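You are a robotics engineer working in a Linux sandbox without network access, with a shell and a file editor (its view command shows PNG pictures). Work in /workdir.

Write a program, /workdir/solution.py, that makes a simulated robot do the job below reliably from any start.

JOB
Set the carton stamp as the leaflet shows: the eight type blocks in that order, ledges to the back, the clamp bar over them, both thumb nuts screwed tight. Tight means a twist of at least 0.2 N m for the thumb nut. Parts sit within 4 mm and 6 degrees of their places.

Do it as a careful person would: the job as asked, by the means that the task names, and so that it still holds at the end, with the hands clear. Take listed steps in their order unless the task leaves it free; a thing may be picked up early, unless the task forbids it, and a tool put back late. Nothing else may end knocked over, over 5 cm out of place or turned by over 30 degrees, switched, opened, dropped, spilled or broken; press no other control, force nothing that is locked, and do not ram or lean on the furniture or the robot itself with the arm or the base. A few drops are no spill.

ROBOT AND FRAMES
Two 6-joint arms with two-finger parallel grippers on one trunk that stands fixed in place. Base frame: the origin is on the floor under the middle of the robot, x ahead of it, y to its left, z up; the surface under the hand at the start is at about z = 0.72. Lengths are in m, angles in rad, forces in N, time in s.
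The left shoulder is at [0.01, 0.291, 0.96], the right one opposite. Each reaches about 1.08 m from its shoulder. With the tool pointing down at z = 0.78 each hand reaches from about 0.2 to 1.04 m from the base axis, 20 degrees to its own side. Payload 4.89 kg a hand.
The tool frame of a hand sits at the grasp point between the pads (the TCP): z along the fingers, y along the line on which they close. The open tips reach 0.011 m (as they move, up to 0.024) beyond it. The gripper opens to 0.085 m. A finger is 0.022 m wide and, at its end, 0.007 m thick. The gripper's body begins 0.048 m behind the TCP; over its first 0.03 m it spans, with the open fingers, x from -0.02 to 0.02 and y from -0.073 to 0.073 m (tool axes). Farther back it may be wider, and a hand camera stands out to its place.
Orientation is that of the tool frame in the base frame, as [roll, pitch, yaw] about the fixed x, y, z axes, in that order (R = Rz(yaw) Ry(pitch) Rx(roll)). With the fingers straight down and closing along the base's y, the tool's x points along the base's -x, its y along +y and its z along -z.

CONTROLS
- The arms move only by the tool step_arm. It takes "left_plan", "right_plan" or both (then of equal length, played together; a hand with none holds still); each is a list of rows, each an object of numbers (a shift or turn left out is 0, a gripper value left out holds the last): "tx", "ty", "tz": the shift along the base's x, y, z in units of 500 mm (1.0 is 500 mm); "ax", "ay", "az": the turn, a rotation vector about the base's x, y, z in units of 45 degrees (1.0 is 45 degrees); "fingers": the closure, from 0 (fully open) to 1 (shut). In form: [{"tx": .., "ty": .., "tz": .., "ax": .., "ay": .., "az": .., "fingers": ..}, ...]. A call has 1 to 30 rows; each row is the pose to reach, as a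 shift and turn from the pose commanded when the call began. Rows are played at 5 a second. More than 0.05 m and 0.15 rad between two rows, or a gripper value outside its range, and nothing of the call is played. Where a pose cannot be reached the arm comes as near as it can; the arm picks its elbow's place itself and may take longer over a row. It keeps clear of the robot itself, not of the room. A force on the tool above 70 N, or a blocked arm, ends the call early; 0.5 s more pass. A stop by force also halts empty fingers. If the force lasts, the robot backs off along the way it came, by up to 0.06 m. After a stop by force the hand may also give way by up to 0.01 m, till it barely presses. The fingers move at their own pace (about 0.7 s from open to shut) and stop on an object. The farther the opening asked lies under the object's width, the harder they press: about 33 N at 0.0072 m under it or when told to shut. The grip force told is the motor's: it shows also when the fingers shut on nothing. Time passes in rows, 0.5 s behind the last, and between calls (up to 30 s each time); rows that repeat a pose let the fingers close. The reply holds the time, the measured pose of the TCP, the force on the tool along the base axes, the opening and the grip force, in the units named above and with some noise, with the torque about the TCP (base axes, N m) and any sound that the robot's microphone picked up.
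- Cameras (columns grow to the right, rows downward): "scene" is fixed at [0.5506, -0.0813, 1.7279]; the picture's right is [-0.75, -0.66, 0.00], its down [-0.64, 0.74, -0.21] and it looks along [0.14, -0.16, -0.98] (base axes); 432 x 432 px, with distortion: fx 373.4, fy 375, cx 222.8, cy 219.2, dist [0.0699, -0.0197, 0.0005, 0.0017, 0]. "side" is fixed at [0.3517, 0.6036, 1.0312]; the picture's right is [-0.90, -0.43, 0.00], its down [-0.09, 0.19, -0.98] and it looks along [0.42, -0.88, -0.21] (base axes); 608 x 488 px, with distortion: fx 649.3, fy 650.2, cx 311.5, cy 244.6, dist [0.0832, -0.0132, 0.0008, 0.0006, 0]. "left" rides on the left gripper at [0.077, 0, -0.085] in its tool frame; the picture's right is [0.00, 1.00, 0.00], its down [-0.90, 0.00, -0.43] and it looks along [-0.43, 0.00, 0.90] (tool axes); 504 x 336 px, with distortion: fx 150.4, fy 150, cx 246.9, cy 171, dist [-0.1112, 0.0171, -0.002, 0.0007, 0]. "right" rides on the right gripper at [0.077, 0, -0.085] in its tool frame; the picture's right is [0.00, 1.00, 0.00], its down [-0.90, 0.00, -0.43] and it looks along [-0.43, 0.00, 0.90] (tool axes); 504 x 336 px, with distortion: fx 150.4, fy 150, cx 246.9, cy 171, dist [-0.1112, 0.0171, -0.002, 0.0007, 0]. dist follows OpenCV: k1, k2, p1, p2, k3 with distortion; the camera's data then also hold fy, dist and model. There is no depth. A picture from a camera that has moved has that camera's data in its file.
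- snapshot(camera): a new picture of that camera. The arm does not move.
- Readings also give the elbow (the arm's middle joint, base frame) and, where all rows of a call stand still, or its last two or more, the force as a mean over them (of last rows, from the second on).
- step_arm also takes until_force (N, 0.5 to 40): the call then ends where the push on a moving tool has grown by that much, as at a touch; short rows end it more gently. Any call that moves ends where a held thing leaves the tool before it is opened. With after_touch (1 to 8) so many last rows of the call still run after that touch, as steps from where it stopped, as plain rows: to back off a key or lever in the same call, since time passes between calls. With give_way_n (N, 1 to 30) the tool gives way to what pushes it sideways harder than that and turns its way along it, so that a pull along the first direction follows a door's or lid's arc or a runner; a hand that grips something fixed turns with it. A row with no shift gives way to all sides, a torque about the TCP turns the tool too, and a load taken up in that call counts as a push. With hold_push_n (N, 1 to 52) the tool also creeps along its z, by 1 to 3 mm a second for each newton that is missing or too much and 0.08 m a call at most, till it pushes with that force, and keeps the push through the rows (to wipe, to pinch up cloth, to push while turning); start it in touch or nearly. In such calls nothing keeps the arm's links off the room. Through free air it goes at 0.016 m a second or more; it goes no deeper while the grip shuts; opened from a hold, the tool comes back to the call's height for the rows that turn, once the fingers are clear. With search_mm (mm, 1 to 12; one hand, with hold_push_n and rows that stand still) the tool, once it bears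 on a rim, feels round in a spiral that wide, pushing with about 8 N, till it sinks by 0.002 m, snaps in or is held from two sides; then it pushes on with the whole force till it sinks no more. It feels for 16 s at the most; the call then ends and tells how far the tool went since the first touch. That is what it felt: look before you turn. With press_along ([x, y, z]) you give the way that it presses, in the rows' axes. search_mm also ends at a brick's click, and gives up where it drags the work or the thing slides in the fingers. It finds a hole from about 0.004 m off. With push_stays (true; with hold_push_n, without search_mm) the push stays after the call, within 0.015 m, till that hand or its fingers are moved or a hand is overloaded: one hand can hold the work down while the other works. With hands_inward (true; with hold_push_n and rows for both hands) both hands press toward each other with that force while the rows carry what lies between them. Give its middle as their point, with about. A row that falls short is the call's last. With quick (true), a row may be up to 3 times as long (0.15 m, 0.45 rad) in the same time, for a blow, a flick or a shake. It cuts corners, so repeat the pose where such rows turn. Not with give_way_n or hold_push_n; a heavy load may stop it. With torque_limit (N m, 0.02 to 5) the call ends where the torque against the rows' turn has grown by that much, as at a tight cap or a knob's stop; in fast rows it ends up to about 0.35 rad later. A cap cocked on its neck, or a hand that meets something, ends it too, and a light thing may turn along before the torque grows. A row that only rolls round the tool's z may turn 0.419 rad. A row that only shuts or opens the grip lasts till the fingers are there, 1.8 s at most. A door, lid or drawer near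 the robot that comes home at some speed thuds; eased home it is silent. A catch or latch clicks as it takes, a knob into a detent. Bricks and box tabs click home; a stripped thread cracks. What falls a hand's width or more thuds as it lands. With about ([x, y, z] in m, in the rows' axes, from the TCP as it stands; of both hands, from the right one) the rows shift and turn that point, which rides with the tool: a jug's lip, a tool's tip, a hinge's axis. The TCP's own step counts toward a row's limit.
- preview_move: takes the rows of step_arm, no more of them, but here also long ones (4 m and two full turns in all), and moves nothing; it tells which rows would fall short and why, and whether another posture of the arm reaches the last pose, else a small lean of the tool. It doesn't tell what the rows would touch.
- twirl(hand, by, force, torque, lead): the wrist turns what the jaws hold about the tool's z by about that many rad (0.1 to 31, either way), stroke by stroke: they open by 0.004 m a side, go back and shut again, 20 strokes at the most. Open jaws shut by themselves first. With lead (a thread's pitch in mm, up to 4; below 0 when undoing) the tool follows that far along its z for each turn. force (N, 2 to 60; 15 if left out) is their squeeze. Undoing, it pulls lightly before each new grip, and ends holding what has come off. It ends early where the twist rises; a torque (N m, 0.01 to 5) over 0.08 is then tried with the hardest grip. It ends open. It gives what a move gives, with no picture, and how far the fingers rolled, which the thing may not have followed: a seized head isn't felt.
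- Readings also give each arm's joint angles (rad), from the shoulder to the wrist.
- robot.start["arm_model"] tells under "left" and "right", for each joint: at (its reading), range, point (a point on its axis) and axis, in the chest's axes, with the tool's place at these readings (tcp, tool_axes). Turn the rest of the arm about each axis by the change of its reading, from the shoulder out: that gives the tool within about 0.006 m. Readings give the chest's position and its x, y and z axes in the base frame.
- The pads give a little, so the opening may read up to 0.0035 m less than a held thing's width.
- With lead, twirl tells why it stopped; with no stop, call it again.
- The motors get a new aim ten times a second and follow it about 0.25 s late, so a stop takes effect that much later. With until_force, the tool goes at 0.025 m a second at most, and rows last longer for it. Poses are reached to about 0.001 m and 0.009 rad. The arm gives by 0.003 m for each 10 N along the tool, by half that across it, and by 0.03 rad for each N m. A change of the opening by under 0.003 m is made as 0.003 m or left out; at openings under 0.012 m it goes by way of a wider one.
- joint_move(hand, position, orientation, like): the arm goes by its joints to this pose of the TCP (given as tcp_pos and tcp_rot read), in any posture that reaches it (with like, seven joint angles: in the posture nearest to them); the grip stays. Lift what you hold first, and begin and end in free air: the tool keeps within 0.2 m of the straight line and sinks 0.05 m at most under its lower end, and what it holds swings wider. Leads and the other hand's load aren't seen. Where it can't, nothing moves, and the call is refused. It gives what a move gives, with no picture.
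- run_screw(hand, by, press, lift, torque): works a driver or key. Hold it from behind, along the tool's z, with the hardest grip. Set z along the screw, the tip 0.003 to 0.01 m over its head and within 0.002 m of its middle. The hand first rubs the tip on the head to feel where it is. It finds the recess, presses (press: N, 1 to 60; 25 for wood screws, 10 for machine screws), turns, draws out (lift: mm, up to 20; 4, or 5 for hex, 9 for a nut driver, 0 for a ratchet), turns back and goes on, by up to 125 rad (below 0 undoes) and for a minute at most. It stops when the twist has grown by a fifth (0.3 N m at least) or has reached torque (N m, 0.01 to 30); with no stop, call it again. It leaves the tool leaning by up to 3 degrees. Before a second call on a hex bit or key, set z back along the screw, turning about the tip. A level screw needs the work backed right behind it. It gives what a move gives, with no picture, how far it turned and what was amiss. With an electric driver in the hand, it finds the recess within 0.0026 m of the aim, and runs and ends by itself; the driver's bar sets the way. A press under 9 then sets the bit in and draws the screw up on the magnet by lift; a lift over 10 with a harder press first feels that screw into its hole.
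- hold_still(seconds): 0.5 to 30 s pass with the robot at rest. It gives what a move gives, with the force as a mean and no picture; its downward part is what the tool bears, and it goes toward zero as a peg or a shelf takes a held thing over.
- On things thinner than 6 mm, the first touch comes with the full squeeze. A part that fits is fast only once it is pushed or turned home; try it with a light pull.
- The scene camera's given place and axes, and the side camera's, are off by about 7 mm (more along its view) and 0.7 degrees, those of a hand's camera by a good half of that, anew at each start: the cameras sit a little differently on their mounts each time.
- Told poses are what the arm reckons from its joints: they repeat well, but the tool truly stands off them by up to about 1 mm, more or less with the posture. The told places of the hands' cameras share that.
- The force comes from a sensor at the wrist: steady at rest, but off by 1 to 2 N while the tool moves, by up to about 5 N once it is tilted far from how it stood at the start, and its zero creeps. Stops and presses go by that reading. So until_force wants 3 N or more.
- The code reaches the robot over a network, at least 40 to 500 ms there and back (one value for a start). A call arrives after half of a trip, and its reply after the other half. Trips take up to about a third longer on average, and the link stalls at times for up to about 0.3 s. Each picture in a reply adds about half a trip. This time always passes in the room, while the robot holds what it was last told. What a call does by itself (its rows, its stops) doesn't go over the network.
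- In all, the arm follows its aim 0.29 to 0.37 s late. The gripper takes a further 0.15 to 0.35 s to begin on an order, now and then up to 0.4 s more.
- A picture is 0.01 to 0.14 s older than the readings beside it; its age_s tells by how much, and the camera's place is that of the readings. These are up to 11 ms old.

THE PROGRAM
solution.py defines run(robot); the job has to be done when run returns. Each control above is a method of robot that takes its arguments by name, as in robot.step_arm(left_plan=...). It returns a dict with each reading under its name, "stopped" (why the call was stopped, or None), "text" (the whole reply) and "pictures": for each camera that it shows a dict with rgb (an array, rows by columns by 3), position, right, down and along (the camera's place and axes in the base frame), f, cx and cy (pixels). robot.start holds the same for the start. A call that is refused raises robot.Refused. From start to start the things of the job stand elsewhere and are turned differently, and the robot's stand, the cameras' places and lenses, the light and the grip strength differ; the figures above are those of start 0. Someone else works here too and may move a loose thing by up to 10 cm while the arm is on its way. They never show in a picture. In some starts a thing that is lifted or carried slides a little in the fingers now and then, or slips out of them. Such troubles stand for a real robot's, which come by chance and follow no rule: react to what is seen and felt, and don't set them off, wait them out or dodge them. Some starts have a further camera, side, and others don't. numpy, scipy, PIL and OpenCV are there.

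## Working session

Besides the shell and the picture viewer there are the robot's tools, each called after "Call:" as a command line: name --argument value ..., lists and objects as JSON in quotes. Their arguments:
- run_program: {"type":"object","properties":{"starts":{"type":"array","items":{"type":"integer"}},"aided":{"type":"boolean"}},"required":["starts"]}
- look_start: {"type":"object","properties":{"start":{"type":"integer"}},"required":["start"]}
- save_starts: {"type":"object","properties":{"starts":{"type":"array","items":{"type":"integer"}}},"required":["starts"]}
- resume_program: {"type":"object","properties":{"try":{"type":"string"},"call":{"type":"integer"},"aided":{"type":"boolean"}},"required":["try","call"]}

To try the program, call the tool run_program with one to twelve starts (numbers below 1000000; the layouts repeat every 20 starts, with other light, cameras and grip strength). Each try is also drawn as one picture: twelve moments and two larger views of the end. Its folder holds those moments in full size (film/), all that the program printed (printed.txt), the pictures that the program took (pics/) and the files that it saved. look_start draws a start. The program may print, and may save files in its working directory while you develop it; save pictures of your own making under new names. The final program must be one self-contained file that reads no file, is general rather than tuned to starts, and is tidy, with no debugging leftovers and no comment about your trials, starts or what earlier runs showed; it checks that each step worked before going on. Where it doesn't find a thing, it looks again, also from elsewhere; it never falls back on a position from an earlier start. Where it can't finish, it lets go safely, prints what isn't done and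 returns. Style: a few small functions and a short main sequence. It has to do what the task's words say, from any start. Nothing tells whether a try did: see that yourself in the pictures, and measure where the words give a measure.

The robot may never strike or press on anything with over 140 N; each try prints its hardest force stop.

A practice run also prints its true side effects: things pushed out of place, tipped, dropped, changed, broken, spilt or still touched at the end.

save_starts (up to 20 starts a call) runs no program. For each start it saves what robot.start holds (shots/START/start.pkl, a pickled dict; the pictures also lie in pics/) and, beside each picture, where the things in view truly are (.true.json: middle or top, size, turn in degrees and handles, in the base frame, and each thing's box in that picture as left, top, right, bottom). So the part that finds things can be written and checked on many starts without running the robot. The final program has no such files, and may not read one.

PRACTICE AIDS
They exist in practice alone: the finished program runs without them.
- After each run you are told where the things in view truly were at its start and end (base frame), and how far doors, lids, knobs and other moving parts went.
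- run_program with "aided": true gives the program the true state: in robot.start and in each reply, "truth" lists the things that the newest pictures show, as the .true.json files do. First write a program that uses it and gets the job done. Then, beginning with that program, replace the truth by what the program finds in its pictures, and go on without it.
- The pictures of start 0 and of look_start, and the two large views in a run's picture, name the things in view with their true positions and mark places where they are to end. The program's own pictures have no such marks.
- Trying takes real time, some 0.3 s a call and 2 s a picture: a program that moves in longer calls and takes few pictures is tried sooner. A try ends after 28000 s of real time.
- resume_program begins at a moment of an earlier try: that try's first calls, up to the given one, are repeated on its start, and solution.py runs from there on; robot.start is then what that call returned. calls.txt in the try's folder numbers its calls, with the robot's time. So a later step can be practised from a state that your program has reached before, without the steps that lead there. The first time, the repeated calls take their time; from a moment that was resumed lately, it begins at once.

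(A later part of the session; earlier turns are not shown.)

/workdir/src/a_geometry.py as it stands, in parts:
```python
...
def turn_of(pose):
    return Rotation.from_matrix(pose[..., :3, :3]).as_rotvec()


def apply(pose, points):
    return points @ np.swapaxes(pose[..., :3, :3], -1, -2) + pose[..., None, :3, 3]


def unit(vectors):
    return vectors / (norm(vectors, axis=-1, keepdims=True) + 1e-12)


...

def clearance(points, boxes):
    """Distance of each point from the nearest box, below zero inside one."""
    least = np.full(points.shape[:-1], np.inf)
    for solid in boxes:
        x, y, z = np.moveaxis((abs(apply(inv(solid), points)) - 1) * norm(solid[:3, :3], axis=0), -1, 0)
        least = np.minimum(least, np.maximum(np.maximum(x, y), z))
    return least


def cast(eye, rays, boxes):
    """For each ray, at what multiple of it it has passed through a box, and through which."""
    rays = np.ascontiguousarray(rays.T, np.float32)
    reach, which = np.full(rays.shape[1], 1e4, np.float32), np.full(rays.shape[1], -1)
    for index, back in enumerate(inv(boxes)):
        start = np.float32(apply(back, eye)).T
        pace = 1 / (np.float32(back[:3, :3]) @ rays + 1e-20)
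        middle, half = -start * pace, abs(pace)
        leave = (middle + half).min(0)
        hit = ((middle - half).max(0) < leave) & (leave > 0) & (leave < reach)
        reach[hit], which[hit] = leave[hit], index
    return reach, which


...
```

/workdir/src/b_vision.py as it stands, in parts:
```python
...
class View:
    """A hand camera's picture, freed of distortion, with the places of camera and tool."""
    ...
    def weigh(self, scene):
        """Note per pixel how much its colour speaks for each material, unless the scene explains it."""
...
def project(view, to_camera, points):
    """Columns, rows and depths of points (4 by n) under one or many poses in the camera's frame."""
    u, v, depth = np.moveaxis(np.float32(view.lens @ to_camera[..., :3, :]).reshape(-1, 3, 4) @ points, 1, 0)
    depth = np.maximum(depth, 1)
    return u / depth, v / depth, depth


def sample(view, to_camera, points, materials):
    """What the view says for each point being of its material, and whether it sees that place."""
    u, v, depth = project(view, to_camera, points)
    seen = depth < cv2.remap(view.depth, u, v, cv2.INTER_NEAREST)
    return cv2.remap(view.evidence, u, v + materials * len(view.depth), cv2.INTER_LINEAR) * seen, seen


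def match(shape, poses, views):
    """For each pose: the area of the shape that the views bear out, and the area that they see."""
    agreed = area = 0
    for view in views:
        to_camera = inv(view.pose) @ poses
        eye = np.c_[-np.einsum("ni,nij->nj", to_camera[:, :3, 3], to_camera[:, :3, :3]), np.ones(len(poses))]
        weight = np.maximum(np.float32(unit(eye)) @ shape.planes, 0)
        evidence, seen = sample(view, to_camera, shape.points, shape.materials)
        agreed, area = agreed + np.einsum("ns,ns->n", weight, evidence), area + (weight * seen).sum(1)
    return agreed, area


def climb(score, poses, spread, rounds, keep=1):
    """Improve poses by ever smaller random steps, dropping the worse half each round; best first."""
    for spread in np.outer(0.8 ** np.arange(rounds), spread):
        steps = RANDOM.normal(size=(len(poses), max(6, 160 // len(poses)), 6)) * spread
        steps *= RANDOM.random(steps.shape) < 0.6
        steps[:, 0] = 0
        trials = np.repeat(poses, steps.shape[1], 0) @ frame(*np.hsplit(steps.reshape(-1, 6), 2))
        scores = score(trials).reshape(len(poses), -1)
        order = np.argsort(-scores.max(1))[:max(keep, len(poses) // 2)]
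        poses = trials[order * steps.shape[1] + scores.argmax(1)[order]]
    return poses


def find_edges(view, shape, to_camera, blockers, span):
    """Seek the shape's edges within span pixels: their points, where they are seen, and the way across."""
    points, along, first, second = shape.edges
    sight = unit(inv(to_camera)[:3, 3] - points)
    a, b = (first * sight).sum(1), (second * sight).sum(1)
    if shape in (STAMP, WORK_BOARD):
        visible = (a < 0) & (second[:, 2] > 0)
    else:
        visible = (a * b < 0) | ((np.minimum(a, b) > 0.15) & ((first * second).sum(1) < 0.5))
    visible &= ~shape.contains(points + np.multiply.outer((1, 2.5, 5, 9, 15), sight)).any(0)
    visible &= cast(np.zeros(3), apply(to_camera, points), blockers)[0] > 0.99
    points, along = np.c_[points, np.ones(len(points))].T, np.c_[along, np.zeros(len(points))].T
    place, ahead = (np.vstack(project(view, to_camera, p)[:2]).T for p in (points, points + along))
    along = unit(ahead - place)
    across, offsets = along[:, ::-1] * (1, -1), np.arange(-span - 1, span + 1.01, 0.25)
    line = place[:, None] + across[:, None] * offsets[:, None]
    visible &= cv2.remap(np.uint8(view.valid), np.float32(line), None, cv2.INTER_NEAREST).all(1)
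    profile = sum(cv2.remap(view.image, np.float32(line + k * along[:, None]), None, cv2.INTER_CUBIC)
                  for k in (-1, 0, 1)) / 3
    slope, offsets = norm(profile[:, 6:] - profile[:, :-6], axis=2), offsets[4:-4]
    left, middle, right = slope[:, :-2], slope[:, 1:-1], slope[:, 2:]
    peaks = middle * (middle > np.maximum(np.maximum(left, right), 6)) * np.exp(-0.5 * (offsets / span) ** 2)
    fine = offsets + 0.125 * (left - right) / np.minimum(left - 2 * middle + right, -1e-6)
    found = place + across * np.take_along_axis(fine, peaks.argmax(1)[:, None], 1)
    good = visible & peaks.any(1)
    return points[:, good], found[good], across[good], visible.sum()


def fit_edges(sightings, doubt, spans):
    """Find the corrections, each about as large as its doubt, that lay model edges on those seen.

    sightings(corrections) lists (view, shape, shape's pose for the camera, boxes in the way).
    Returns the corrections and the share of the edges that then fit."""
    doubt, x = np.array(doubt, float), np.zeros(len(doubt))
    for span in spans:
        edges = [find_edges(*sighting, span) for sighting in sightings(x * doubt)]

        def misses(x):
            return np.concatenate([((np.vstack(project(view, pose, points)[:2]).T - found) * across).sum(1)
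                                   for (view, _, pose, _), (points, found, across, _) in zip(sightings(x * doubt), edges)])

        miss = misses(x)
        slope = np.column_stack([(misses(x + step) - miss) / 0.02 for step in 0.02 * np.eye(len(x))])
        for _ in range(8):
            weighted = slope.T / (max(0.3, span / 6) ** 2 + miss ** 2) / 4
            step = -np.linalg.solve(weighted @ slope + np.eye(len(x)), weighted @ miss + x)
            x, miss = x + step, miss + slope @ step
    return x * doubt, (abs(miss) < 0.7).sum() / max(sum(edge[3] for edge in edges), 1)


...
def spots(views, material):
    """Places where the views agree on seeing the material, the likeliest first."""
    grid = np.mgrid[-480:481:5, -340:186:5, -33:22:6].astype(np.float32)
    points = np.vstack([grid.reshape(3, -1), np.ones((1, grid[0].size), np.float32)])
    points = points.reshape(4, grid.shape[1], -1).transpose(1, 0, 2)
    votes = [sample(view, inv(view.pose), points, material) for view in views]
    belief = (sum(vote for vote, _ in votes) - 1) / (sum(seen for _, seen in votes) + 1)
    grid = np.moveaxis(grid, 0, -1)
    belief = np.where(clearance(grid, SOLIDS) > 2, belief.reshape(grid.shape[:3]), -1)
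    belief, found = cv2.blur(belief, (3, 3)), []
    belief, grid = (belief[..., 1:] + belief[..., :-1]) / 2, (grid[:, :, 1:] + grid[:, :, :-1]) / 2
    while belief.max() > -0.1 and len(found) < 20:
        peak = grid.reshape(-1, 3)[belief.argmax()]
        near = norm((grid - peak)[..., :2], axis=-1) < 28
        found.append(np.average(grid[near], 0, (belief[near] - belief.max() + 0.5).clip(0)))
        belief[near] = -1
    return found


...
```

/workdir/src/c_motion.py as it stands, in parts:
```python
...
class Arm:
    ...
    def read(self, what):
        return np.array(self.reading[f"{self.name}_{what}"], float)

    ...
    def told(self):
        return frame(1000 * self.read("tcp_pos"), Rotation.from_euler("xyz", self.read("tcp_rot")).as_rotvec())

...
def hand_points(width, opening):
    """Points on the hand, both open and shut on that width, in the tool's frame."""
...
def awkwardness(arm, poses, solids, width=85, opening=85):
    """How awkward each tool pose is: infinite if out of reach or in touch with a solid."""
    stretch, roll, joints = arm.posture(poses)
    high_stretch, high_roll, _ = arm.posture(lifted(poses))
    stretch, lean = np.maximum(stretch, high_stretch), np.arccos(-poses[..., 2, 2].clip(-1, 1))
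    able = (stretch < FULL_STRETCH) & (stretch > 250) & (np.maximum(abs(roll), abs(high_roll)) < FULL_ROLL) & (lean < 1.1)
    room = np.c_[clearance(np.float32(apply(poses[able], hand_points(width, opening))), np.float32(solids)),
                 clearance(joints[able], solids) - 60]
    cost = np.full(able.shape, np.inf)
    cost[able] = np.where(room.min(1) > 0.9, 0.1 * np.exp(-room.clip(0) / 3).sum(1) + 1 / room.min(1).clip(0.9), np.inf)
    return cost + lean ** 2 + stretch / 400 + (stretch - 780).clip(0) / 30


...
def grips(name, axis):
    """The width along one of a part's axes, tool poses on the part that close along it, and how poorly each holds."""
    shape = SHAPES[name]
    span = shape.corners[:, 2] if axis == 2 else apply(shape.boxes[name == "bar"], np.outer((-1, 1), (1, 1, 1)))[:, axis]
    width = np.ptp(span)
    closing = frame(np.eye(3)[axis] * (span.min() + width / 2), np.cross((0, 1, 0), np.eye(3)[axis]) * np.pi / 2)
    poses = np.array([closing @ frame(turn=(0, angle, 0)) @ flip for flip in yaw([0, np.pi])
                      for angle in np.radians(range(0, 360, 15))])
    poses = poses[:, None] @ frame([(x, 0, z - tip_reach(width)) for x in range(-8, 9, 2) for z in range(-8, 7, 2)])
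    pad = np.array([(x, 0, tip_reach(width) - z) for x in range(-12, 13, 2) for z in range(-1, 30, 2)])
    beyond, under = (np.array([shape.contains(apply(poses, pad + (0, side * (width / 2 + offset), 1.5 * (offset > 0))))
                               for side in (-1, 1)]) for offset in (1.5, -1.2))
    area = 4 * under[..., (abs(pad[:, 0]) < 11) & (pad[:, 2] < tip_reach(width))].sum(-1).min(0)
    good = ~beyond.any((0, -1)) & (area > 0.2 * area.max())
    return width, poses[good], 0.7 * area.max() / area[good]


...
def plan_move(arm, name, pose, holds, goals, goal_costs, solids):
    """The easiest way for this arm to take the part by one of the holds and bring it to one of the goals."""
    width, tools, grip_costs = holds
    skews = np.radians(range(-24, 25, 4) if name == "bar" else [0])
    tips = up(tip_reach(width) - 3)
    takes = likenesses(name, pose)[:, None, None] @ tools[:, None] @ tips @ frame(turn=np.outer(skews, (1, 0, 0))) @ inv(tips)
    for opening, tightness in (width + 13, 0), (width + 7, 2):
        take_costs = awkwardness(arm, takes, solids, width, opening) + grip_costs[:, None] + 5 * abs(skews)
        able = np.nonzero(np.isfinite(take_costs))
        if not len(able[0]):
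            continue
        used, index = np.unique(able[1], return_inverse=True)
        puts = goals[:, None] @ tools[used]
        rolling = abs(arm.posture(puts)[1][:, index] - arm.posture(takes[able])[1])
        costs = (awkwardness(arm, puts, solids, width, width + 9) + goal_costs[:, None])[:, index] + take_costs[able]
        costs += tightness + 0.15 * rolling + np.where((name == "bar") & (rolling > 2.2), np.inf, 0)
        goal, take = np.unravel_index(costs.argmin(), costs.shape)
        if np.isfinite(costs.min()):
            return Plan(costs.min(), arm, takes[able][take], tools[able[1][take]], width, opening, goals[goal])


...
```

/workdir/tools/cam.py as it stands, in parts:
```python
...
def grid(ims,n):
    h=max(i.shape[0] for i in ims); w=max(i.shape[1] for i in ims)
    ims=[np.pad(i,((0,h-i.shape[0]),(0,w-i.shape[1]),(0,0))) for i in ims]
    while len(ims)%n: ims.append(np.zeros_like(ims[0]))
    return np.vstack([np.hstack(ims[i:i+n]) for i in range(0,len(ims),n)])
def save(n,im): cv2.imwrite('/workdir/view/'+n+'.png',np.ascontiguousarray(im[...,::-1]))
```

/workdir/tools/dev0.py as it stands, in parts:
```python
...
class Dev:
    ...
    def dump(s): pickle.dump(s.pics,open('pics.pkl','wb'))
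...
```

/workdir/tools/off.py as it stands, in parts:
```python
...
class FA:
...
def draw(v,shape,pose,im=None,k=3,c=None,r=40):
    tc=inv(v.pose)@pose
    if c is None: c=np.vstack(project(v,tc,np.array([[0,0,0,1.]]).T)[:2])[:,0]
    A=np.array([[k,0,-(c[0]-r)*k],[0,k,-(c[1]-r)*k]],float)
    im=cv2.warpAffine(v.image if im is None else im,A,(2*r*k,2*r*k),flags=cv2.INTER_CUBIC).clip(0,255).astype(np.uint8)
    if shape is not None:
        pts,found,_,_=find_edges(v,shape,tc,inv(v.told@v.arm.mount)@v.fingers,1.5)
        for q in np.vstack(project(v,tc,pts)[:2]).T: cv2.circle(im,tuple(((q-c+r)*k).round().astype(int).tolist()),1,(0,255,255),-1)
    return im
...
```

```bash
def _vs(views): return [(v.id, {k: getattr(v.arm, k) for k in ('base', 'mount', 'white', 'board_hue')}, v.scene) for v in views]
def _rec(o, names, guess, views, solids):
    n = sorted(o, key=lambda n: -o[n].score); r = o[n[0]]; _EV.append(('recognise', names, guess, _vs(views), solids, {k: tuple(v) for k, v in o.items()}))
    _log('e%d rec' % (len(_EV) - 1), n[0], _p(r.pose), 'v%d q%.2f e%.2f' % (len(views), r.colour, r.edges), '%s-%.0f' % (n[1], r.score - o[n[1]].score) if len(n) > 1 else '')
def _track(o, shape, pose, view, solids, doubt):
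    name = [k for k in SHAPES if SHAPES[k] is shape][0]; _EV.append(('track', name, pose, _vs([view]), solids, doubt, tuple(o)))
    _log('e%d track' % (len(_EV) - 1), name, _d(pose, o.pose), 'q%.2f e%.2f w%.1f' % (o.colour, o.edges, view.arm.opening))
_wrap(View, '__init__', _view); _wrap(View, 'weigh', _weigh); _wrap(globals(), 'recognise', _rec); _wrap(globals(), 'track', _track)
_wrap(globals(), 'calibrate', lambda o, arm, v: _log('cal', arm.name, round(o, 2), _p(inv(arm.base)), arm.mount[:3, 3]))
_wrap(Arm, 'feel', lambda o, arm, off, *a: _log('feel', _p(arm.pose), 'touch' if o else 'free', arm.read('wrist_force'), arm.read('wrist_torque')))
_wrap(Arm, 'settle', lambda o, arm, pose: (norm((inv(pose) @ arm.pose)[:2, 3]) > .2 or norm(turn_of(inv(pose) @ arm.pose)) > .002) and _log('settle-miss', _d(pose, arm.pose)))
_wrap(Job, 'easiest', lambda o, job, part, holds, *a: _log('plan', part.name, *(('%.1f' % o.cost, o.arm.name, _p(o.take), 'w%.0f/%.0f' % (o.width, o.opening), 'goal', _p(o.goal)) if o else ['none'])))
_wrap(Job, 'survey', lambda o, job: _log('survey', [p.name for p in job.parts if p.seat is None]))
_fs = follow_stamp
def follow_stamp(view, solids):
    b = view.arm.base; _fs(view, solids); _log('follow', view.arm.name, _d(np.eye(4), b @ inv(view.arm.base)))
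_print = print
def print(*a): _log('PRINT', *a); _print(*a)
_run = run
def run(robot):
    t = _tm.time()
    try: _run(_Robot(robot))
    except Exception: _log(_tb.format_exc()); _print(_tb.format_exc()[-700:])
    _log('time %.0f' % (_tm.time() - t), {k: round(v) for k, v in _ST.items() if k[0] == 'T'})
    open('log.txt', 'w').write('\n'.join(_LOG) + '\n'); _pk.dump((_PICS, _EV), open('dump.pkl', 'wb'))
EOF
cat > tools/build.sh <<'EOF'
cd /workdir; cat src/[a-d]_*.py > solution.py; [ "$1" = final ] || cat src/z_dev.py >> solution.py; python -c "
import ast;ast.parse(open('solution.py').read())"; wc -l solution.py
EOF
python - <<'EOF'
s=open('/workdir/src/b_vision.py').read()
a=s.index("    return climb(lambda poses: sample(view, inv(view.told)"); b=s.index("def calibrate")
s=s[:a]+'''
    def score(poses):
        return sample(view, inv(view.told) @ poses, points, 0)[0] @ signs / abs(signs).sum()

    best = climb(score, frame(guesses[:, :3], guesses[:, 3:]), (30, 30, 0, 0, 0, 0.12), 16)
    return best[0] if score(best)[0] > 0.35 else None


'''+s[b:]
open('/workdir/src/b_vision.py','w').write(s)
EOF
sed -i "s/for _f in ('a_geometry','b_vision')/for _f in ('a_geometry','b_vision','c_motion','d_job')/" tools/off.py
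cat > tools/t6.py <<'EOF'
exec(open('/workdir/tools/off.py').read())
def _p(T): return '[%.0f %.0f %.0f|t%.0f y%.0f]' % (*T[:3, 3], np.degrees(np.arccos(np.clip(T[2, 2], -1, 1))), np.degrees(np.arctan2(T[1, 0], T[0, 0])))
class R: start=pickle.load(open('shots/0/start.pkl','rb'))
A=pickle.load(open('tools/arms9.pkl','rb'))
for s in S9[int(sys.argv[1])::2]:
    V,TR=load9(s); assert find_board(V[0]) is not None; V=[v for v in V if v.tag=='survey']; job=Job(R)
    for a in job.arms: a.__dict__.update(A[s,a.name])
    t=time.time(); job.discover(V); print('start',s,len(job.parts),'t%.0f'%(time.time()-t),'wrong:',[(p.name,_p(p.pose)) for p in job.parts if min(norm(err(k,p.pose,TR[k])[0]) for k in TR if k[:3]==p.name[:3])>3])
    for name,seat in [*SLOTS.items(),('bar',BAR_SEAT),*[('nut',q) for q in NUT_SEATS]]:
        c=[p for p in job.parts if p.name==name and p.seat is None]
        if not c: print('  missing',name); continue
        p=min(c,key=lambda p:norm((p.pose-seat)[:3,3]))
        for i in range(4):
            t=time.time(); pl=job.plan_setting(p,seat)
            if pl:
                if name=='bar' and pl.take[2,2]>-.999: print('  bar',_p(pl.take))
                break
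            pl=job.plan_resting(p); print('  ',name,_p(p.pose),'->',pl and (pl.arm.name[0],'%.1f'%pl.cost,_p(pl.take),int(pl.width),int(pl.opening),_p(pl.goal),_p(pl.goal@pl.grip)[-10:]),'t%.0f'%(time.time()-t))
            if not pl: break
            p.readings[name]=p.readings[name]._replace(pose=pl.goal)
        p.readings[name]=p.readings[name]._replace(pose=seat); p.seat=seat
EOF
export OMP_NUM_THREADS=1 OPENBLAS_NUM_THREADS=1; timeout 550 python tools/t6.py 0 > /tmp/o0 2>&1 & timeout 550 python tools/t6.py 1 > /tmp/o1 2>&1; wait; cat /tmp/o0 /tmp/o1 | tr -d "',"
```

```text
start 0 11 t27 wrong: []
   A [41 -192 -25|t89 y117] -> (r 5.2 [39 -215 -8|t136 y86] 28 41 [0 -220 -26|t0 y-45] t135 y-45]) t11
start 3 11 t23 wrong: []
  bar [64 117 5|t176 y-7]
   nut [15 -162 -27|t56 y-114] -> (r 5.7 [14 -180 -9|t154 y-92] 25 38 [0 -220 -33|t0 y0] t150 y180]) t74
start 7 11 t23 wrong: [(bar [-39 109 -20|t2 y-176])]
   arrows [102 -170 -17|t23 y-177] -> (r 4.1 [106 -178 3|t157 y-177] 28 41 [-60 -220 -26|t0 y180] t180 y180]) t12
   wine glass [44 -165 -16|t26 y170] -> (r 4.1 [46 -175 4|t154 y170] 28 41 [0 -220 -26|t0 y180] t180 y180]) t14
   bar [-39 109 -20|t2 y-176] -> (r 10.8 [-25 106 3|t162 y-176] 12 25 [0 85 -16|t0 y180] 165 y-180]) t1
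  bar [10 81 4|t168 y-0]
start 10 11 t23 wrong: []
   arrows [314 -109 -25|t90 y103] -> (r 5.2 [331 -105 -7|t135 y13] 28 41 [-30 -220 -26|t0 y180] |t135 y90]) t21
   wine glass [163 -185 -25|t90 y-12] -> (r 4.7 [159 -203 -7|t135 y-102] 26 39 [0 -220 -26|t0 y-135] t135 y135]) t21
   nut [-291 26 -29|t27 y-149] -> (l 5.4 [-301 26 -7|t168 y180] 25 38 [0 -220 -33|t0 y135] t165 y135]) t19
   nut [290 -30 -30|t31 y-142] -> (r 5.0 [299 -27 -6|t172 y-1] 25 38 [0 -220 -33|t0 y-90] |t150 y90]) t31
start 14 11 t25 wrong: []
   L [45 -185 -30|t90 y-86] -> (r 6.5 [30 -199 -14|t120 y44] 28 41 [-30 -220 -26|t0 y180] |t150 y-0]) t3
   I [288 -109 -15|t31 y-113] -> (r 4.3 [300 -111 6|t152 y60] 28 41 [-30 -220 -26|t0 y-90] |t165 y90]) t11
   A [200 -194 -27|t90 y67] -> (r 5.8 [204 -216 -10|t135 y-78] 28 41 [-30 -220 -26|t0 y180] 135 y-180]) t10
   nut [-313 55 -33|t180 y147] -> (l 18.8 [-328 47 -16|t120 y28] 25 38 [0 -220 -26|t90 y90] t150 y-90]) t8
   nut [0 -220 -26|t90 y90] -> (r 7.2 [0 -201 -10|t150 y90] 25 38 [0 -220 -33|t0 y-90] |t120 y90]) t101
start 17 11 t23 wrong: []
   L [175 -188 -30|t90 y-12] -> (r 6.7 [164 -204 -12|t120 y53] 28 41 [-60 -220 -26|t0 y135] t150 y-45]) t2
   I [293 48 -25|t0 y-168] -> (r 5.2 [297 49 0|t180 y-168] 28 41 [-60 -220 -26|t0 y-135] 180 y-135]) t3
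   G [-304 -84 -25|t0 y-94] -> (l 4.6 [-308 -83 -3|t180 y176] 22 35 [-60 -220 -26|t0 y-135] t180 y135]) t12
   R [291 -87 -16|t25 y-111] -> (r 4.4 [299 -91 6|t157 y-117] 28 41 [-60 -220 -26|t0 y-90] t165 y-90]) t8
   F [39 -170 -20|t28 y-46] -> (r 4.3 [38 -182 1|t152 y134] 28 41 [0 -220 -26|t0 y-45] t180 y135]) t16
  bar [9 102 4|t160 y-0]
   nut [-290 17 -29|t28 y169] -> (l 6.0 [-297 17 -5|t178 y-178] 25 38 [0 -220 -33|t0 y-90] |t150 y90]) t15
start 2 11 t26 wrong: [(arrows [242 -3 -13|t0 y-69])]
   wine glass [68 -191 -26|t90 y27] -> (r 5.5 [63 -213 -9|t135 y77] 28 41 [0 -220 -26|t0 y-45] t135 y-45]) t9
  bar [84 115 5|t176 y-12]
   nut [-293 22 -26|t90 y90] -> (l 7.5 [-311 22 -10|t150 y180] 25 38 [0 -220 -33|t0 y90] |t120 y90]) t23
start 5 11 t24 wrong: []
   L [114 -171 -20|t35 y-22] -> (r 4.6 [111 -180 1|t145 y68] 18 31 [-60 -220 -26|t0 y0] |t180 y90]) t14
   G [-240 -113 -13|t0 y35] -> (l 4.4 [-243 -115 10|t165 y35] 28 41 [-60 -220 -26|t0 y45] |t165 y45]) t10
   F [-275 -46 -13|t0 y136] -> (l 4.7 [-275 -46 8|t180 y-44] 28 41 [0 -220 -26|t0 y90] t180 y-90]) t9
  bar [10 103 4|t160 y0]
   nut [253 90 -21|t0 y136] -> (r 5.6 [253 90 4|t165 y110] 25 38 [0 -220 -33|t0 y-45] t165 y135]) t8
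start 9 11 t24 wrong: []
   A [311 -74 -27|t90 y-8] -> (r 6.0 [331 -65 -10|t135 y-155] 28 41 [0 -220 -26|t0 y135] t135 y-45]) t5
   R [311 -172 -25|t90 y50] -> (r 5.1 [326 -184 -7|t135 y140] 21 34 [0 -220 -26|t0 y-135] t135 y-45]) t21
  bar [10 106 5|t172 y0]
start 11 11 t23 wrong: []
   arrows [100 -190 -25|t90 y-76] -> (r 5.0 [109 -205 -6|t150 y-59] 28 41 [0 -220 -26|t0 y0] t120 y180]) t10
   nut [-291 -31 -30|t28 y-152] -> (r 5.2 [-298 -30 -6|t178 y176] 25 38 [0 -220 -33|t0 y135] t150 y135]) t29
   nut [289 47 -25|t93 y-108] -> (r 6.7 [309 47 -9|t147 y0] 25 38 [0 -220 -33|t0 y-90] |t120 y90]) t25
start 15 11 t25 wrong: []
   L [58 -188 -30|t90 y34] -> (r 6.0 [54 -208 -14|t120 y78] 28 41 [0 -220 -26|t0 y-45] t150 y-45]) t9
   G [-253 -187 -28|t90 y-85] -> (l 6.0 [-259 -204 -9|t150 y-107] 28 41 [0 -220 -26|t0 y180] |t120 y-0]) t7
   R [290 -75 -16|t25 y-79] -> (r 4.0 [300 -75 3|t155 y-79] 28 41 [0 -220 -26|t0 y-45] t180 y-45]) t8
   nut [289 -15 -29|t28 y-46] -> (r 5.2 [297 -15 -5|t178 y1] 25 38 [0 -220 -33|t0 y-90] |t150 y90]) t29
start 18 11 t24 wrong: []
   I [213 -171 -20|t27 y34] -> (r 4.0 [216 -179 1|t153 y-146] 28 41 [0 -220 -26|t0 y45] 180 y-135]) t19
   G [-208 -189 -28|t90 y-71] -> (l 6.1 [-202 -211 -11|t135 y105] 28 41 [0 -220 -26|t0 y180] 135 y-180]) t9
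   F [115 -171 -19|t26 y-19] -> (r 4.1 [114 -182 2|t154 y-19] 28 41 [0 -220 -26|t0 y0] 2|t180 y0]) t16
  bar [139 118 5|t172 y-11]
   nut [268 -162 -26|t51 y-78] -> (r 5.4 [268 -178 -7|t159 y-91] 25 38 [0 -220 -33|t0 y0] t150 y180]) t51
```

```bash
cd /workdir && python - <<'EOF'
s=open('src/a_geometry.py').read()
a=s.index('def clearance('); b=s.index('def cast(')
s=s[:a]+'''def clearance(points, boxes, far=100):
    """Distance of each point from the nearest box, below zero inside one, and at most far."""
    flat = np.ascontiguousarray(points.reshape(-1, 3).T, np.float32)
    least = np.full(flat.shape[1], far, np.float32)
    boxes = np.float32(boxes).reshape(-1, 4, 4)
    halves = norm(boxes[:, :3, :3], axis=1)[..., None]
    axes = boxes[:, :3, :3].transpose(0, 2, 1) / halves
    middles = axes @ boxes[:, :3, 3:]
    for first in range(0, len(least), 8000):
        some, part = flat[:, first:first + 8000], least[first:first + 8000]
        low, high = some.min(1, keepdims=True), some.max(1, keepdims=True)
        near = (abs(axes @ (low + high) / 2 - middles) - abs(axes) @ (high - low) / 2 - halves < far).all((1, 2))
        for axis, middle, half in zip(axes[near], middles[near], halves[near]):
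            np.minimum(part, (abs(axis @ some - middle) - half).max(0), out=part)
    return least.reshape(points.shape[:-1])


'''+s[b:]
open('src/a_geometry.py','w').write(s)
s=open('src/c_motion.py').read()
s=s.replace('''    room = np.c_[clearance(np.float32(apply(poses[able], hand_points(width, opening))), np.float32(solids)),
''','''    room = np.c_[clearance(apply(np.float32(poses[able]), np.float32(hand_points(width, opening))), solids, 20),
''')
s=s.replace("able = np.nonzero(np.isfinite(take_costs))","able = np.nonzero(take_costs < np.sort(np.append(take_costs, np.inf))[:1500][-1])")
s=s.replace("for x in range(-8, 9, 2) for z in range(-8, 7, 2)]","for x in range(-9, 10, 3) for z in range(-8, 7, 2)]")
open('src/c_motion.py','w').write(s)
EOF
export OMP_NUM_THREADS=1 OPENBLAS_NUM_THREADS=1; sed 's/S9\[int(sys.argv\[1\])::2\]/[14]/' tools/t6.py > /tmp/t6.py; python -m cProfile -s tottime /tmp/t6.py | head -28 | cut -c1-160 | tr -d "',"
```

```text
start 14 11 t28 wrong: []
   L [45 -185 -30|t90 y-83] -> (r 6.7 [30 -199 -15|t120 y44] 28 41 [-30 -220 -26|t0 y180] |t150 y-0]) t1
   I [288 -109 -15|t31 y-113] -> (r 4.4 [299 -112 6|t152 y60] 28 41 [-30 -220 -26|t0 y-90] |t165 y90]) t1
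   A [200 -194 -27|t90 y56] -> (r 5.9 [204 -215 -10|t135 y-78] 28 41 [-30 -220 -26|t0 y180] 135 y-180]) t1
   nut [-313 55 -33|t180 y-173] -> (l 19.4 [-325 47 -14|t120 y34] 25 38 [0 -220 -26|t90 y90] t150 y-90]) t1
   nut [0 -220 -26|t90 y90] -> (r 7.5 [0 -200 -10|t150 y90] 25 38 [0 -220 -33|t0 y-90] |t120 y90]) t3
         3500342 function calls (3484153 primitive calls) in 40.297 seconds

   Ordered by: internal time

   ncalls  tottime  percall  cumtime  percall filename:lineno(function)
    15710    9.333    0.001    9.787    0.001 b_vision.py:65(project)
    14419    8.040    0.001    8.040    0.001 {remap}
    16014    2.854    0.000    2.907    0.000 a_geometry.py:51(apply)
     1286    2.528    0.002    3.233    0.003 a_geometry.py:148(contains)
      747    2.153    0.003   20.342    0.027 b_vision.py:79(match)
     4748    1.526    0.000   17.698    0.004 b_vision.py:72(sample)
   126881    1.496    0.000    1.496    0.000 {method reduce of numpy.ufunc objects}
     1431    1.194    0.001    2.478    0.002 a_geometry.py:64(clearance)
     5531    0.888    0.000    0.909    0.000 _methods.py:98(_clip)
     1243    0.692    0.001    1.111    0.001 a_geometry.py:81(cast)
     1218    0.582    0.000    3.529    0.003 b_vision.py:104(find_edges)
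     8790    0.528    0.000    0.528    0.000 {built-in method numpy._core._multiarray_umath.c_einsum}
    27040    0.417    0.000    0.844    0.000 _linalg.py:557(inv)
     4015    0.388    0.000    0.397    0.000 numeric.py:324(full)
      270    0.371    0.001    1.089    0.004 c_motion.py:37(posture)
    12374    0.315    0.000    0.621    0.000 a_geometry.py:31(frame)
     7238    0.283    0.000    0.351    0.000 _index_tricks_impl.py:344(__getitem__)
```

```bash
cd /workdir && python - <<'EOF'
s=open('src/b_vision.py').read()
a=s.index('def match('); b=s.index('def climb(')
s=s[:a]+'''def match(shape, poses, views):
    """For each pose: the area of the shape that the views bear out, and the area that they see."""
    agreed, area = np.zeros((2, len(poses)))
    stride = 3 if len(poses) > 500 else 1
    for view in views:
        to_camera = inv(view.pose) @ poses
        eyes = np.c_[-np.einsum("ni,nij->nj", to_camera[:, :3, 3], to_camera[:, :3, :3]), np.ones(len(poses))]
        for some in (slice(first, first + 54) for first in range(0, len(poses), 54)):
            weight = np.maximum(np.float32(stride * unit(eyes[some])) @ shape.planes[:, ::stride], 0)
            facing = np.flatnonzero(weight.any(0))
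            evidence, seen = sample(view, to_camera[some], shape.points[:, stride * facing], shape.materials[stride * facing])
            weight = weight.take(facing, 1)
            agreed[some] += (weight * evidence).sum(1)
            area[some] += (weight * seen).sum(1)
    return agreed, area


'''+s[b:]
s=s.replace('''    u, v, depth = np.moveaxis(np.float32(view.lens @ to_camera[..., :3, :]).reshape(-1, 3, 4) @ points, 1, 0)
''','''    rows = np.float32(view.lens @ to_camera[..., :3, :]).reshape(-1, 3, 4).transpose(1, 0, 2)
    u, v, depth = (rows.reshape(-1, 4) @ points.reshape(4, -1)).reshape(3, -1, points.shape[-1])
''')
s=s.replace('''    points = np.vstack([grid.reshape(3, -1), np.ones((1, grid[0].size), np.float32)])
    points = points.reshape(4, grid.shape[1], -1).transpose(1, 0, 2)
''','''    points = np.vstack([grid, np.ones_like(grid[:1])]).reshape(4, grid.shape[1], -1)
''')
s=s.replace("    good = visible & peaks.any(1)\n    return points[:, good], found[good], across[good], visible.sum()","    return points, found, across, visible & peaks.any(1), visible.sum()")
s=s.replace('''- found) * across).sum(1)
                                   for (view, _, pose, _), (points, found, across, _) in''','''- found) * across).sum(1)[good]
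                                   for (view, _, pose, _), (points, found, across, good, _) in''').replace("sum(edge[3] for edge","sum(edge[4] for edge")
open('src/b_vision.py','w').write(s)
EOF
export OMP_NUM_THREADS=1 OPENBLAS_NUM_THREADS=1; python -m cProfile -s tottime /tmp/t6.py | sed -n '1p;11,17p' | cut -c1-160 | tr -d "',"; sh tools/build.sh
```

```text
start 14 11 t16 wrong: []
   ncalls  tottime  percall  cumtime  percall filename:lineno(function)
    46689    4.075    0.000    4.075    0.000 {remap}
    16007    2.960    0.000    3.004    0.000 a_geometry.py:51(apply)
     1286    2.255    0.002    2.851    0.002 a_geometry.py:148(contains)
    31845    2.072    0.000    2.221    0.000 b_vision.py:65(project)
      747    1.889    0.003    9.158    0.012 b_vision.py:80(match)
   200166    1.682    0.000    1.682    0.000 {method reduce of numpy.ufunc objects}
1172 solution.py
```

Call:
run_program --starts '[1,14]' --aided true

```text
start 1: the program ran to its end; ended at 1504 s after 863 calls; force stops 0; side effects: none; picture: runs/010_start1/film.png
truly, at the start (base frame, m): arrows type block middle [0.648, 0.025, 0.747], turned 58.0 degrees; letter l type block middle [0.787, 0.207, 0.747], turned 38.0 degrees; letter i type block middle [0.644, -0.311, 0.747], turned -70.0 degrees; letter g type block middle [0.595, 0.152, 0.735], turned 143.0 degrees; letter a type block middle [0.734, -0.291, 0.747], turned -70.0 degrees; letter r type block middle [0.689, -0.227, 0.747], turned -84.0 degrees; letter f type block middle [0.732, 0.143, 0.747], turned -34.0 degrees; wine glass type block middle [0.633, -0.08, 0.747], turned 19.0 degrees; clamp bar middle [0.885, -0.068, 0.74], turned -90.0 degrees; thumb nut middle [0.78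, 0.147, 0.738], turned -90.0 degrees; thumb nut middle [0.808, -0.316, 0.738], turned 146.0 degrees; rubber ball middle [0.88, 0.152, 0.754], turned -90.0 degrees; stamp block middle [0.775, -0.068, 0.754], turned -90.0 degrees
truly, at the end (base frame, m): arrows type block middle [0.758, 0.006, 0.767], turned -90.0 degrees; letter l type block middle [0.759, -0.017, 0.767], turned -90.0 degrees; letter i type block middle [0.759, -0.033, 0.767], turned -90.0 degrees; letter g type block middle [0.759, -0.051, 0.767], turned -90.0 degrees; letter a type block middle [0.759, -0.074, 0.767], turned -90.0 degrees; letter r type block middle [0.758, -0.097, 0.767], turned -90.0 degrees; letter f type block middle [0.759, -0.118, 0.767], turned -90.0 degrees; wine glass type block middle [0.759, -0.141, 0.767], turned -90.0 degrees; clamp bar middle [0.844, -0.051, 0.747], turned -90.0 degrees; thumb nut middle [0.781, 0.147, 0.738], turned -90.0 degrees; thumb nut middle [0.809, -0.316, 0.738], turned 146.0 degrees
F: it would not go in; looking again
F: it would not go in; looking again
F: it would not go in; looking again
F: it would not go in; looking again
bar: it has slid too far in the fingers; looking again
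bar: the fingers met something on the way; looking again
bar: it has moved; looking again
bar: it has moved; looking again
bar: a move was refused: row 1 steps farther than a row can; nothing moved; looking again
bar: it is not where it was; looking again
bar: the fingers met something on the way; looking again
bar: the fingers met something on the way; looking again
bar: the fingers met something on the way; looking again
bar: the fingers met something on the way; looking again
bar: the fingers met something on the way; looking again
bar: it has moved; looking again
bar: the fingers met something on the way; looking again
bar: the fingers met something on the way; looking again
bar: the fingers met something on the way; looking again
Not finished: the part 'bar' could not be put in its place

start 14: the program ran to its end; ended at 1570 s after 773 calls; force stops 0; side effects: none; picture: runs/010_start14/film.png
truly, at the start (base frame, m): arrows type block middle [0.741, -0.131, 0.747], turned -89.0 degrees; letter l type block middle [0.636, -0.066, 0.729], turned -66.0 degrees; letter i type block middle [0.714, -0.312, 0.742], turned 157.0 degrees; letter g type block middle [0.634, 0.221, 0.735], turned -128.0 degrees; letter a type block middle [0.63, -0.224, 0.732], turned 55.0 degrees; letter r type block middle [0.73, 0.177, 0.747], turned 104.0 degrees; letter f type block middle [0.737, 0.044, 0.747], turned -59.0 degrees; wine glass type block middle [0.727, -0.013, 0.747], turned 47.0 degrees; clamp bar middle [0.906, -0.149, 0.74], turned -91.0 degrees; thumb nut middle [0.88, 0.293, 0.726], turned -41.0 degrees; thumb nut middle [0.789, -0.314, 0.726], turned 175.0 degrees; stamp block middle [0.824, -0.02, 0.754], turned -90.0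 degrees; type work board middle [0.829, -0.02, 0.731], turned -90.0 degrees
truly, at the end (base frame, m): arrows type block middle [0.808, 0.056, 0.767], turned -90.0 degrees; letter l type block middle [0.808, 0.033, 0.767], turned -90.0 degrees; letter i type block middle [0.808, 0.017, 0.767], turned -90.0 degrees; letter g type block middle [0.808, -0.002, 0.767], turned -90.0 degrees; letter a type block middle [0.806, -0.04, 0.77], turned -118.0 degrees; letter r type block middle [0.747, 0.086, 0.747], turned 102.0 degrees; letter f type block middle [0.738, 0.045, 0.747], turned -59.0 degrees; wine glass type block middle [0.728, -0.011, 0.747], turned 47.0 degrees; clamp bar middle [0.907, -0.147, 0.74], turned -91.0 degrees; thumb nut middle [0.88, 0.293, 0.726], turned -41.0 degrees; thumb nut middle [0.789, -0.314, 0.726], turned 175.0 degrees
A: it has moved; looking again
R: it is not where it was; looking again
R: it would not go in; looking again
R: it would not go in; looking again
R: it has slid too far in the fingers; looking again
R: it has slid too far in the fingers; looking again
R: it has slid too far in the fingers; looking again
R: it has slid too far in the fingers; looking again
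R: it has slid too far in the fingers; looking again
R: it has slid too far in the fingers; looking again
R: it has slid too far in the fingers; looking again
R: it has slid too far in the fingers; looking again
R: it has slid too far in the fingers; looking again
R: it has slid too far in the fingers; looking again
R: it has slid too far in the fingers; looking again
R: it has slid too far in the fingers; looking again
R: the fingers met something on the way; looking again
Not finished: the part 'R' could not be put in its place
```

```bash
cd /workdir
cut -c1-130 runs/010_start1/log.txt | sed -n '1,3p;15,36p'; echo ...; grep -n "plan F" runs/010_start1/log.txt | head -1; tail -1 runs/010_start1/log.txt; awk '/plan F/{f=1} f{print; n++} n>19{exit}' runs/010_start1/log.txt | cut -c1-130;  awk '/plan bar/{f=1} f{print; n++} n>17{exit}' runs/010_start1/log.txt | cut -c1-130
```

```text
c17 p8 t29 cal left 0.8 [775.9 -66.8 759.1|t0.1 y-90.1] [-1.31 -0.64  1.65]
c32 p15 t60 cal right 0.81 [776.9 -67.5 760.0|t0.1 y-90.0] [ 3.5   0.69 -1.73]
c81 p39 t139 e0 rec F [-207.7 -45.6 -13.5|t0.0 y56.2] v6 q0.70 e0.78 R-122
c89 p43 t167 e11 rec arrows [-90.6 -124.5 -13.5|t0.0 y148.0] v4 q0.63 e0.73 wine glass-234
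c89 p43 t167 plan arrows 5.0 left [-90.6 -124.5 7.7|t180.0 y-32.0] w28/41 goal [-70.2 -22.1 6.5|t0.0 y0.0]
c91 p44 t172 e12 track arrows (0.5 -0.2 0.0|-0.0 -0.0 0.1) q0.74 e0.83 w41.0
c93 p44 t176 feel [-91.0 -124.2 6.8|t179.9 y-31.8] free [ 0.7 -0.3  0.6] [0.06 0.13 0.  ]
c96 p45 t184 follow left (0.7 0.3 0.0|0.0 -0.0 0.0)
c96 p45 t184 e13 track arrows (-1.5 1.2 -0.3|0.0 1.4 0.0) q0.82 e0.86 w28.1
c99 p45 t188 settle-miss (-0.7 -0.1 -0.4|-0.1 0.2 0.1)
c100 p45 t194 feel [-68.9 -23.2 27.7|t178.8 y179.9] free [ 0.5 -0.3  4. ] [0.13 0.23 0.  ]
c112 p49 t211 e14 rec arrows [-73.5 -22.1 6.5|t0.0 y-0.0] v4 q0.67 e0.70 wine glass-250
c120 p53 t225 e15 rec L [-272.4 13.8 -13.5|t0.0 y128.1] v4 q0.76 e0.78 I-280
c120 p53 t225 plan L 5.3 left [-274.8 16.9 7.7|t180.0 y-51.9] w28/41 goal [-47.2 -22.1 6.5|t0.0 y0.0]
c122 p54 t233 e16 track L (-0.6 0.1 0.0|-0.0 0.0 0.0) q0.84 e0.79 w41.0
c124 p54 t237 feel [-275.2 16.1 7.4|t179.8 y-51.9] free [ 1.1 -0.3  0. ] [0.04 0.16 0.01]
c127 p55 t244 follow left (-0.5 0.1 -0.0|0.0 -0.0 0.0)
c127 p55 t244 e17 track L (-1.4 0.8 -0.6|-0.0 1.3 0.0) q0.85 e0.85 w28.1
c130 p55 t249 settle-miss (-0.1 0.1 -0.2|-0.1 -0.1 -0.1)
c131 p55 t254 feel [-42.6 -22.9 28.2|t178.6 y-179.9] touch [ 0.8 -0.3  1.1] [0.04 0.11 0.  ]
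c143 p59 t272 e18 rec L [-49.7 -21.8 6.5|t0.0 y0.4] v4 q0.63 e0.76 I-162
c152 p63 t292 e19 rec I [243.7 -135.4 -13.5|t0.0 y19.7] v4 q0.79 e0.92 L-276
c152 p63 t292 plan I 4.6 right [249.8 -133.2 7.7|t180.0 y19.7] w28/41 goal [-31.2 -22.1 6.5|t0.0 y0.0]
c154 p64 t297 e20 track I (-0.1 0.4 0.0|-0.0 -0.2 -0.0) q0.83 e0.95 w40.7
c156 p64 t301 feel [249.6 -132.5 7.8|t179.7 y19.8] free [-0.1 -0.5  0.4] [ 0.08 -0.05 -0.02]
...
80:c304 p103 t564 plan F 5.2 left [-206.1 -43.3 7.7|t180.0 y56.6] w28/41 goal [53.0 -22.1 6.5|t0.0 y0.0]
c862 p213 t1504 time 1230 {'T__init__': 2, 'Tcalibrate': 2, 'Tweigh': 12, 'Trecognise': 45, 'Tsurvey': 66, 'Teasiest': 0, 'Ttrack': 3, 'Tfeel': 206, 'Tsettle': 232}
c304 p103 t564 plan F 5.2 left [-206.1 -43.3 7.7|t180.0 y56.6] w28/41 goal [53.0 -22.1 6.5|t0.0 y0.0]
c307 p104 t574 e36 track F (-0.1 0.1 -0.0|-0.1 -0.0 -0.0) q0.75 e0.88 w41.8
c309 p104 t578 feel [-205.9 -43.5 8.2|t179.9 y56.2] free [ 1.1 -0.7 -0.1] [0.1  0.18 0.01]
c312 p105 t584 follow left (0.1 0.8 -0.0|0.0 -0.0 0.1)
c312 p105 t584 e37 track F (2.0 0.4 4.9|0.1 1.1 0.1) q0.26 e0.73 w28.1
c315 p105 t588 settle-miss (-0.0 0.2 0.2|0.1 -0.1 0.1)
c316 p105 t592 feel [53.5 -22.9 29.0|t179.0 y-0.2] touch [ 0.2 -0.3  0.7] [0.05 0.16 0.  ]
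c320 p105 t597 settle-miss (0.2 0.7 0.6|-0.3 -0.4 0.1)
c321 p105 t599 feel [54.5 -22.5 28.8|t179.2 y-0.2] touch [-3.1 -0.6  1.7] [0.19 0.3  0.04]
c325 p105 t604 settle-miss (0.5 -0.7 0.2|-0.3 -0.1 -0.1)
c326 p105 t606 feel [54.0 -22.5 29.0|t178.9 y-0.0] touch [ 0.1 -0.6  0.7] [0.1  0.21 0.01]
c330 p105 t611 settle-miss (0.2 0.0 -0.5|0.0 -0.2 0.2)
c331 p105 t612 feel [54.6 -22.8 29.0|t179.1 y-0.4] touch [ 0.  -0.9 -0.4] [0.08 0.2  0.  ]
c335 p105 t617 settle-miss (-0.1 0.0 1.8|-0.2 0.0 0.1)
c336 p105 t619 feel [53.1 -22.3 28.9|t178.8 y-0.2] touch [-0.4 -1.1  0. ] [0.12 0.2  0.02]
c340 p105 t624 settle-miss (0.2 0.4 -0.2|-0.0 0.2 0.1)
c341 p105 t625 feel [53.8 -21.8 28.9|t178.7 y-0.2] touch [-5.4 -1.9  0.8] [0.11 0.41 0.04]
c345 p105 t630 settle-miss (0.3 0.3 0.0|-0.2 -0.1 0.1)
c346 p105 t632 feel [53.7 -23.4 29.1|t179.0 y-0.2] touch [ 2.2 -0.6  0.7] [ 0.1   0.12 -0.01]
c350 p105 t637 settle-miss (-0.2 -0.1 0.5|-0.0 0.2 -0.0)
c674 p145 t1149 plan bar 5.5 right [10.2 107.6 4.8|t176.0 y0.1] w12/25 goal [0.0 14.2 12.0|t0.0 y0.0]
c677 p146 t1158 e56 track bar (2.5 -0.5 -0.4|-0.8 2.2 0.0) q1.00 e0.67 w25.6
c679 p146 t1162 feel [12.5 106.7 4.4|t176.3 y0.1] free [-0.5 -1.2 -0.3] [ 0.15 -0.07  0.  ]
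c682 p147 t1166 follow right (-0.1 -1.1 0.0|0.0 -0.0 -0.2)
c682 p147 t1166 e57 track bar (19.6 0.3 4.6|-0.8 18.2 -0.6) q0.99 e0.40 w11.9
c685 p147 t1174 feel [12.9 107.1 5.9|t176.0 y0.3] touch [-0.2 -1.  -1.3] [ 0.09 -0.02 -0.01]
c687 p147 t1177 PRINT bar: it has slid too far in the fingers; looking again
c693 p150 t1187 e58 rec bar [0.5 109.8 -16.0|t0.0 y0.2] v3 q0.94 e0.82 
c693 p150 t1187 plan bar 5.5 right [10.5 108.3 4.8|t176.0 y0.2] w12/25 goal [0.0 14.2 12.0|t0.0 y0.0]
c695 p151 t1191 e59 track bar (1.9 -0.2 -0.1|0.3 1.9 0.2) q1.00 e0.76 w24.8
c697 p151 t1195 feel [12.4 108.7 4.8|t176.0 y0.3] free [-0.2 -1.2 -0.1] [ 0.15 -0.03 -0.01]
c700 p152 t1199 follow right (0.2 0.6 0.0|-0.0 0.0 -0.0)
c700 p152 t1199 e60 track bar (10.7 -0.1 -13.3|0.2 8.3 -0.2) q0.98 e0.34 w11.9
c703 p152 t1203 settle-miss (-0.4 0.4 -0.4|0.1 0.2 -0.2)
c704 p152 t1208 feel [-6.2 14.8 48.9|t171.7 y0.5] touch [ 0.  -0.8  0.1] [ 0.1   0.02 -0.04]
c714 p156 t1223 e61 rec bar [-14.0 12.5 21.9|t4.2 y179.3] v4 q0.87 e0.43 
c714 p156 t1223 plan bar 6.5 right [-22.7 16.3 43.0|t169.6 y179.3] w12/25 goal [0.0 14.2 12.0|t0.0 y180.0]
c717 p157 t1233 e62 track bar (2.2 -1.6 -0.2|-0.3 2.3 0.9) q1.00 e0.65 w25.6
```

```bash
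cd /workdir && cat >> tools/off.py <<'EOF'
def _p(T): return '[%.1f %.1f %.1f|t%.1f y%.1f]' % (*T[:3, 3], np.degrees(np.arccos(np.clip(T[2, 2], -1, 1))), np.degrees(np.arctan2(T[1, 0], T[0, 0])))
def _d(A, B): M = inv(A) @ B; return '(%.1f %.1f %.1f|%.1f %.1f %.1f)' % (*M[:3, 3], *np.degrees(turn_of(M)))
class Run:
    def __init__(s,n): s.P,s.E=pickle.load(open(f'/workdir/runs/{n}/dump.pkl','rb'))
    def raw(s,i): return cv2.imdecode(s.P[i]['picture']['rgb'],1)
    def view(s,i,arm,scene=None):
        p=s.P[i]; a=FA(); a.__dict__.update(arm); a.name=p['hand']; v=View(a,dict(p['picture'],rgb=s.raw(i)),p['tool'],p['opening']); v.tool=a.base@p['tool']; v.truth=p['truth']; v.id=i; v.scene=scene; v.opening=p['opening']
        if scene is not None: v.weigh(scene)
        return v
    def views(s,e): return [s.view(*q) for q in s.E[e][3]]
    def show(s,e,k=3,r=45):
        E=s.E[e]
        if E[0]=='track': n,pose=E[1],E[6][0]
        else: n=max(E[5],key=lambda n:E[5][n][1]); pose=E[5][n][0]
        return [draw(v,SHAPES[n],pose,k=k,r=r) for v in s.views(e)]
EOF
python - <<'EOF'
s=open('tools/off.py').read()
s=s.replace("pts,found,_,_=find_edges(v,shape,tc,inv(v.told@v.arm.mount)@v.fingers,1.5)","pts,found,_,good,_=find_edges(v,shape,tc,inv(v.told@v.arm.mount)@v.fingers,1.5); pts=pts[:,good]")
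open('tools/off.py','w').write(s)
EOF
grep track runs/010_start1/log.txt | grep -E "w2[78]" | cut -d' ' -f4- ; grep track runs/010_start14/log.txt | grep -E "w2[0-8]" | cut -d' ' -f4- | head -12
cat > /tmp/v.py <<'EOF'
exec(open('/workdir/tools/off.py').read())
R=Run('010_start1')
a=grid(sum([R.show(e,4,47) for e in (13,17,21,37)],[]),4)
b=grid([R.raw(i) for i in (104,145,146)],3)
save('a',grid([a,b],1))
EOF
rm view/a.png; python /tmp/v.py
```

```text
e13 track arrows (-1.5 1.2 -0.3|0.0 1.4 0.0) q0.82 e0.86 w28.1
e17 track L (-1.4 0.8 -0.6|-0.0 1.3 0.0) q0.85 e0.85 w28.1
e21 track I (0.7 -0.1 2.9|-0.0 0.8 -0.0) q0.20 e0.80 w28.1
e25 track G (-1.6 0.5 -1.1|0.0 -1.4 0.0) q0.45 e0.78 w28.1
e29 track A (0.5 0.2 3.1|-0.1 1.1 -0.2) q0.43 e0.83 w28.1
e33 track R (0.0 1.4 -0.1|-0.0 1.4 -0.1) q0.90 e0.93 w28.1
e37 track F (2.0 0.4 4.9|0.1 1.1 0.1) q0.26 e0.73 w28.1
e40 track F (3.3 -0.2 3.8|-0.3 -5.7 0.1) q0.33 e0.64 w28.1
e43 track F (2.3 0.0 5.6|-0.3 1.1 0.2) q0.30 e0.67 w28.4
e46 track F (0.9 -0.0 4.7|-0.2 1.4 -0.2) q0.27 e0.73 w28.1
e49 track F (0.7 0.2 2.1|0.0 0.2 0.0) q0.25 e0.66 w28.1
e53 track wine glass (-1.3 1.0 -0.8|-0.1 2.3 -0.0) q0.95 e0.81 w28.1
e13 track arrows (-0.3 0.6 -0.1|-0.0 -0.4 0.0) q0.86 e0.84 w28.1
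e17 track L (-0.3 0.2 -1.4|-0.1 -2.0 0.0) q0.79 e0.71 w28.1
e20 track L (0.8 0.1 -0.2|0.1 0.4 -0.0) q0.85 e0.93 w28.1
e24 track I (0.1 -0.7 -3.3|0.1 0.2 -0.1) q0.69 e0.84 w28.5
e27 track I (-0.2 0.1 1.5|0.0 0.4 -0.0) q0.19 e0.74 w28.1
e30 track I (-1.2 -0.1 -0.8|0.0 -1.3 -0.0) q0.68 e0.79 w28.1
e33 track I (-1.0 0.3 -0.3|-0.0 0.0 -0.0) q0.15 e0.88 w28.1
e37 track G (-0.9 0.3 0.8|0.0 0.5 0.0) q0.83 e0.79 w28.1
e43 track A (0.4 -0.3 1.4|0.1 -1.8 0.0) q0.63 e0.90 w28.1
e46 track A (-0.3 0.4 -0.5|-0.0 1.3 0.1) q0.93 e0.97 w28.1
e52 track R (1.3 -0.6 5.5|-0.1 1.0 -0.2) q0.30 e0.65 w28.1
e55 track R (0.9 0.2 3.8|-0.2 0.6 -0.0) q0.37 e0.54 w28.1
```

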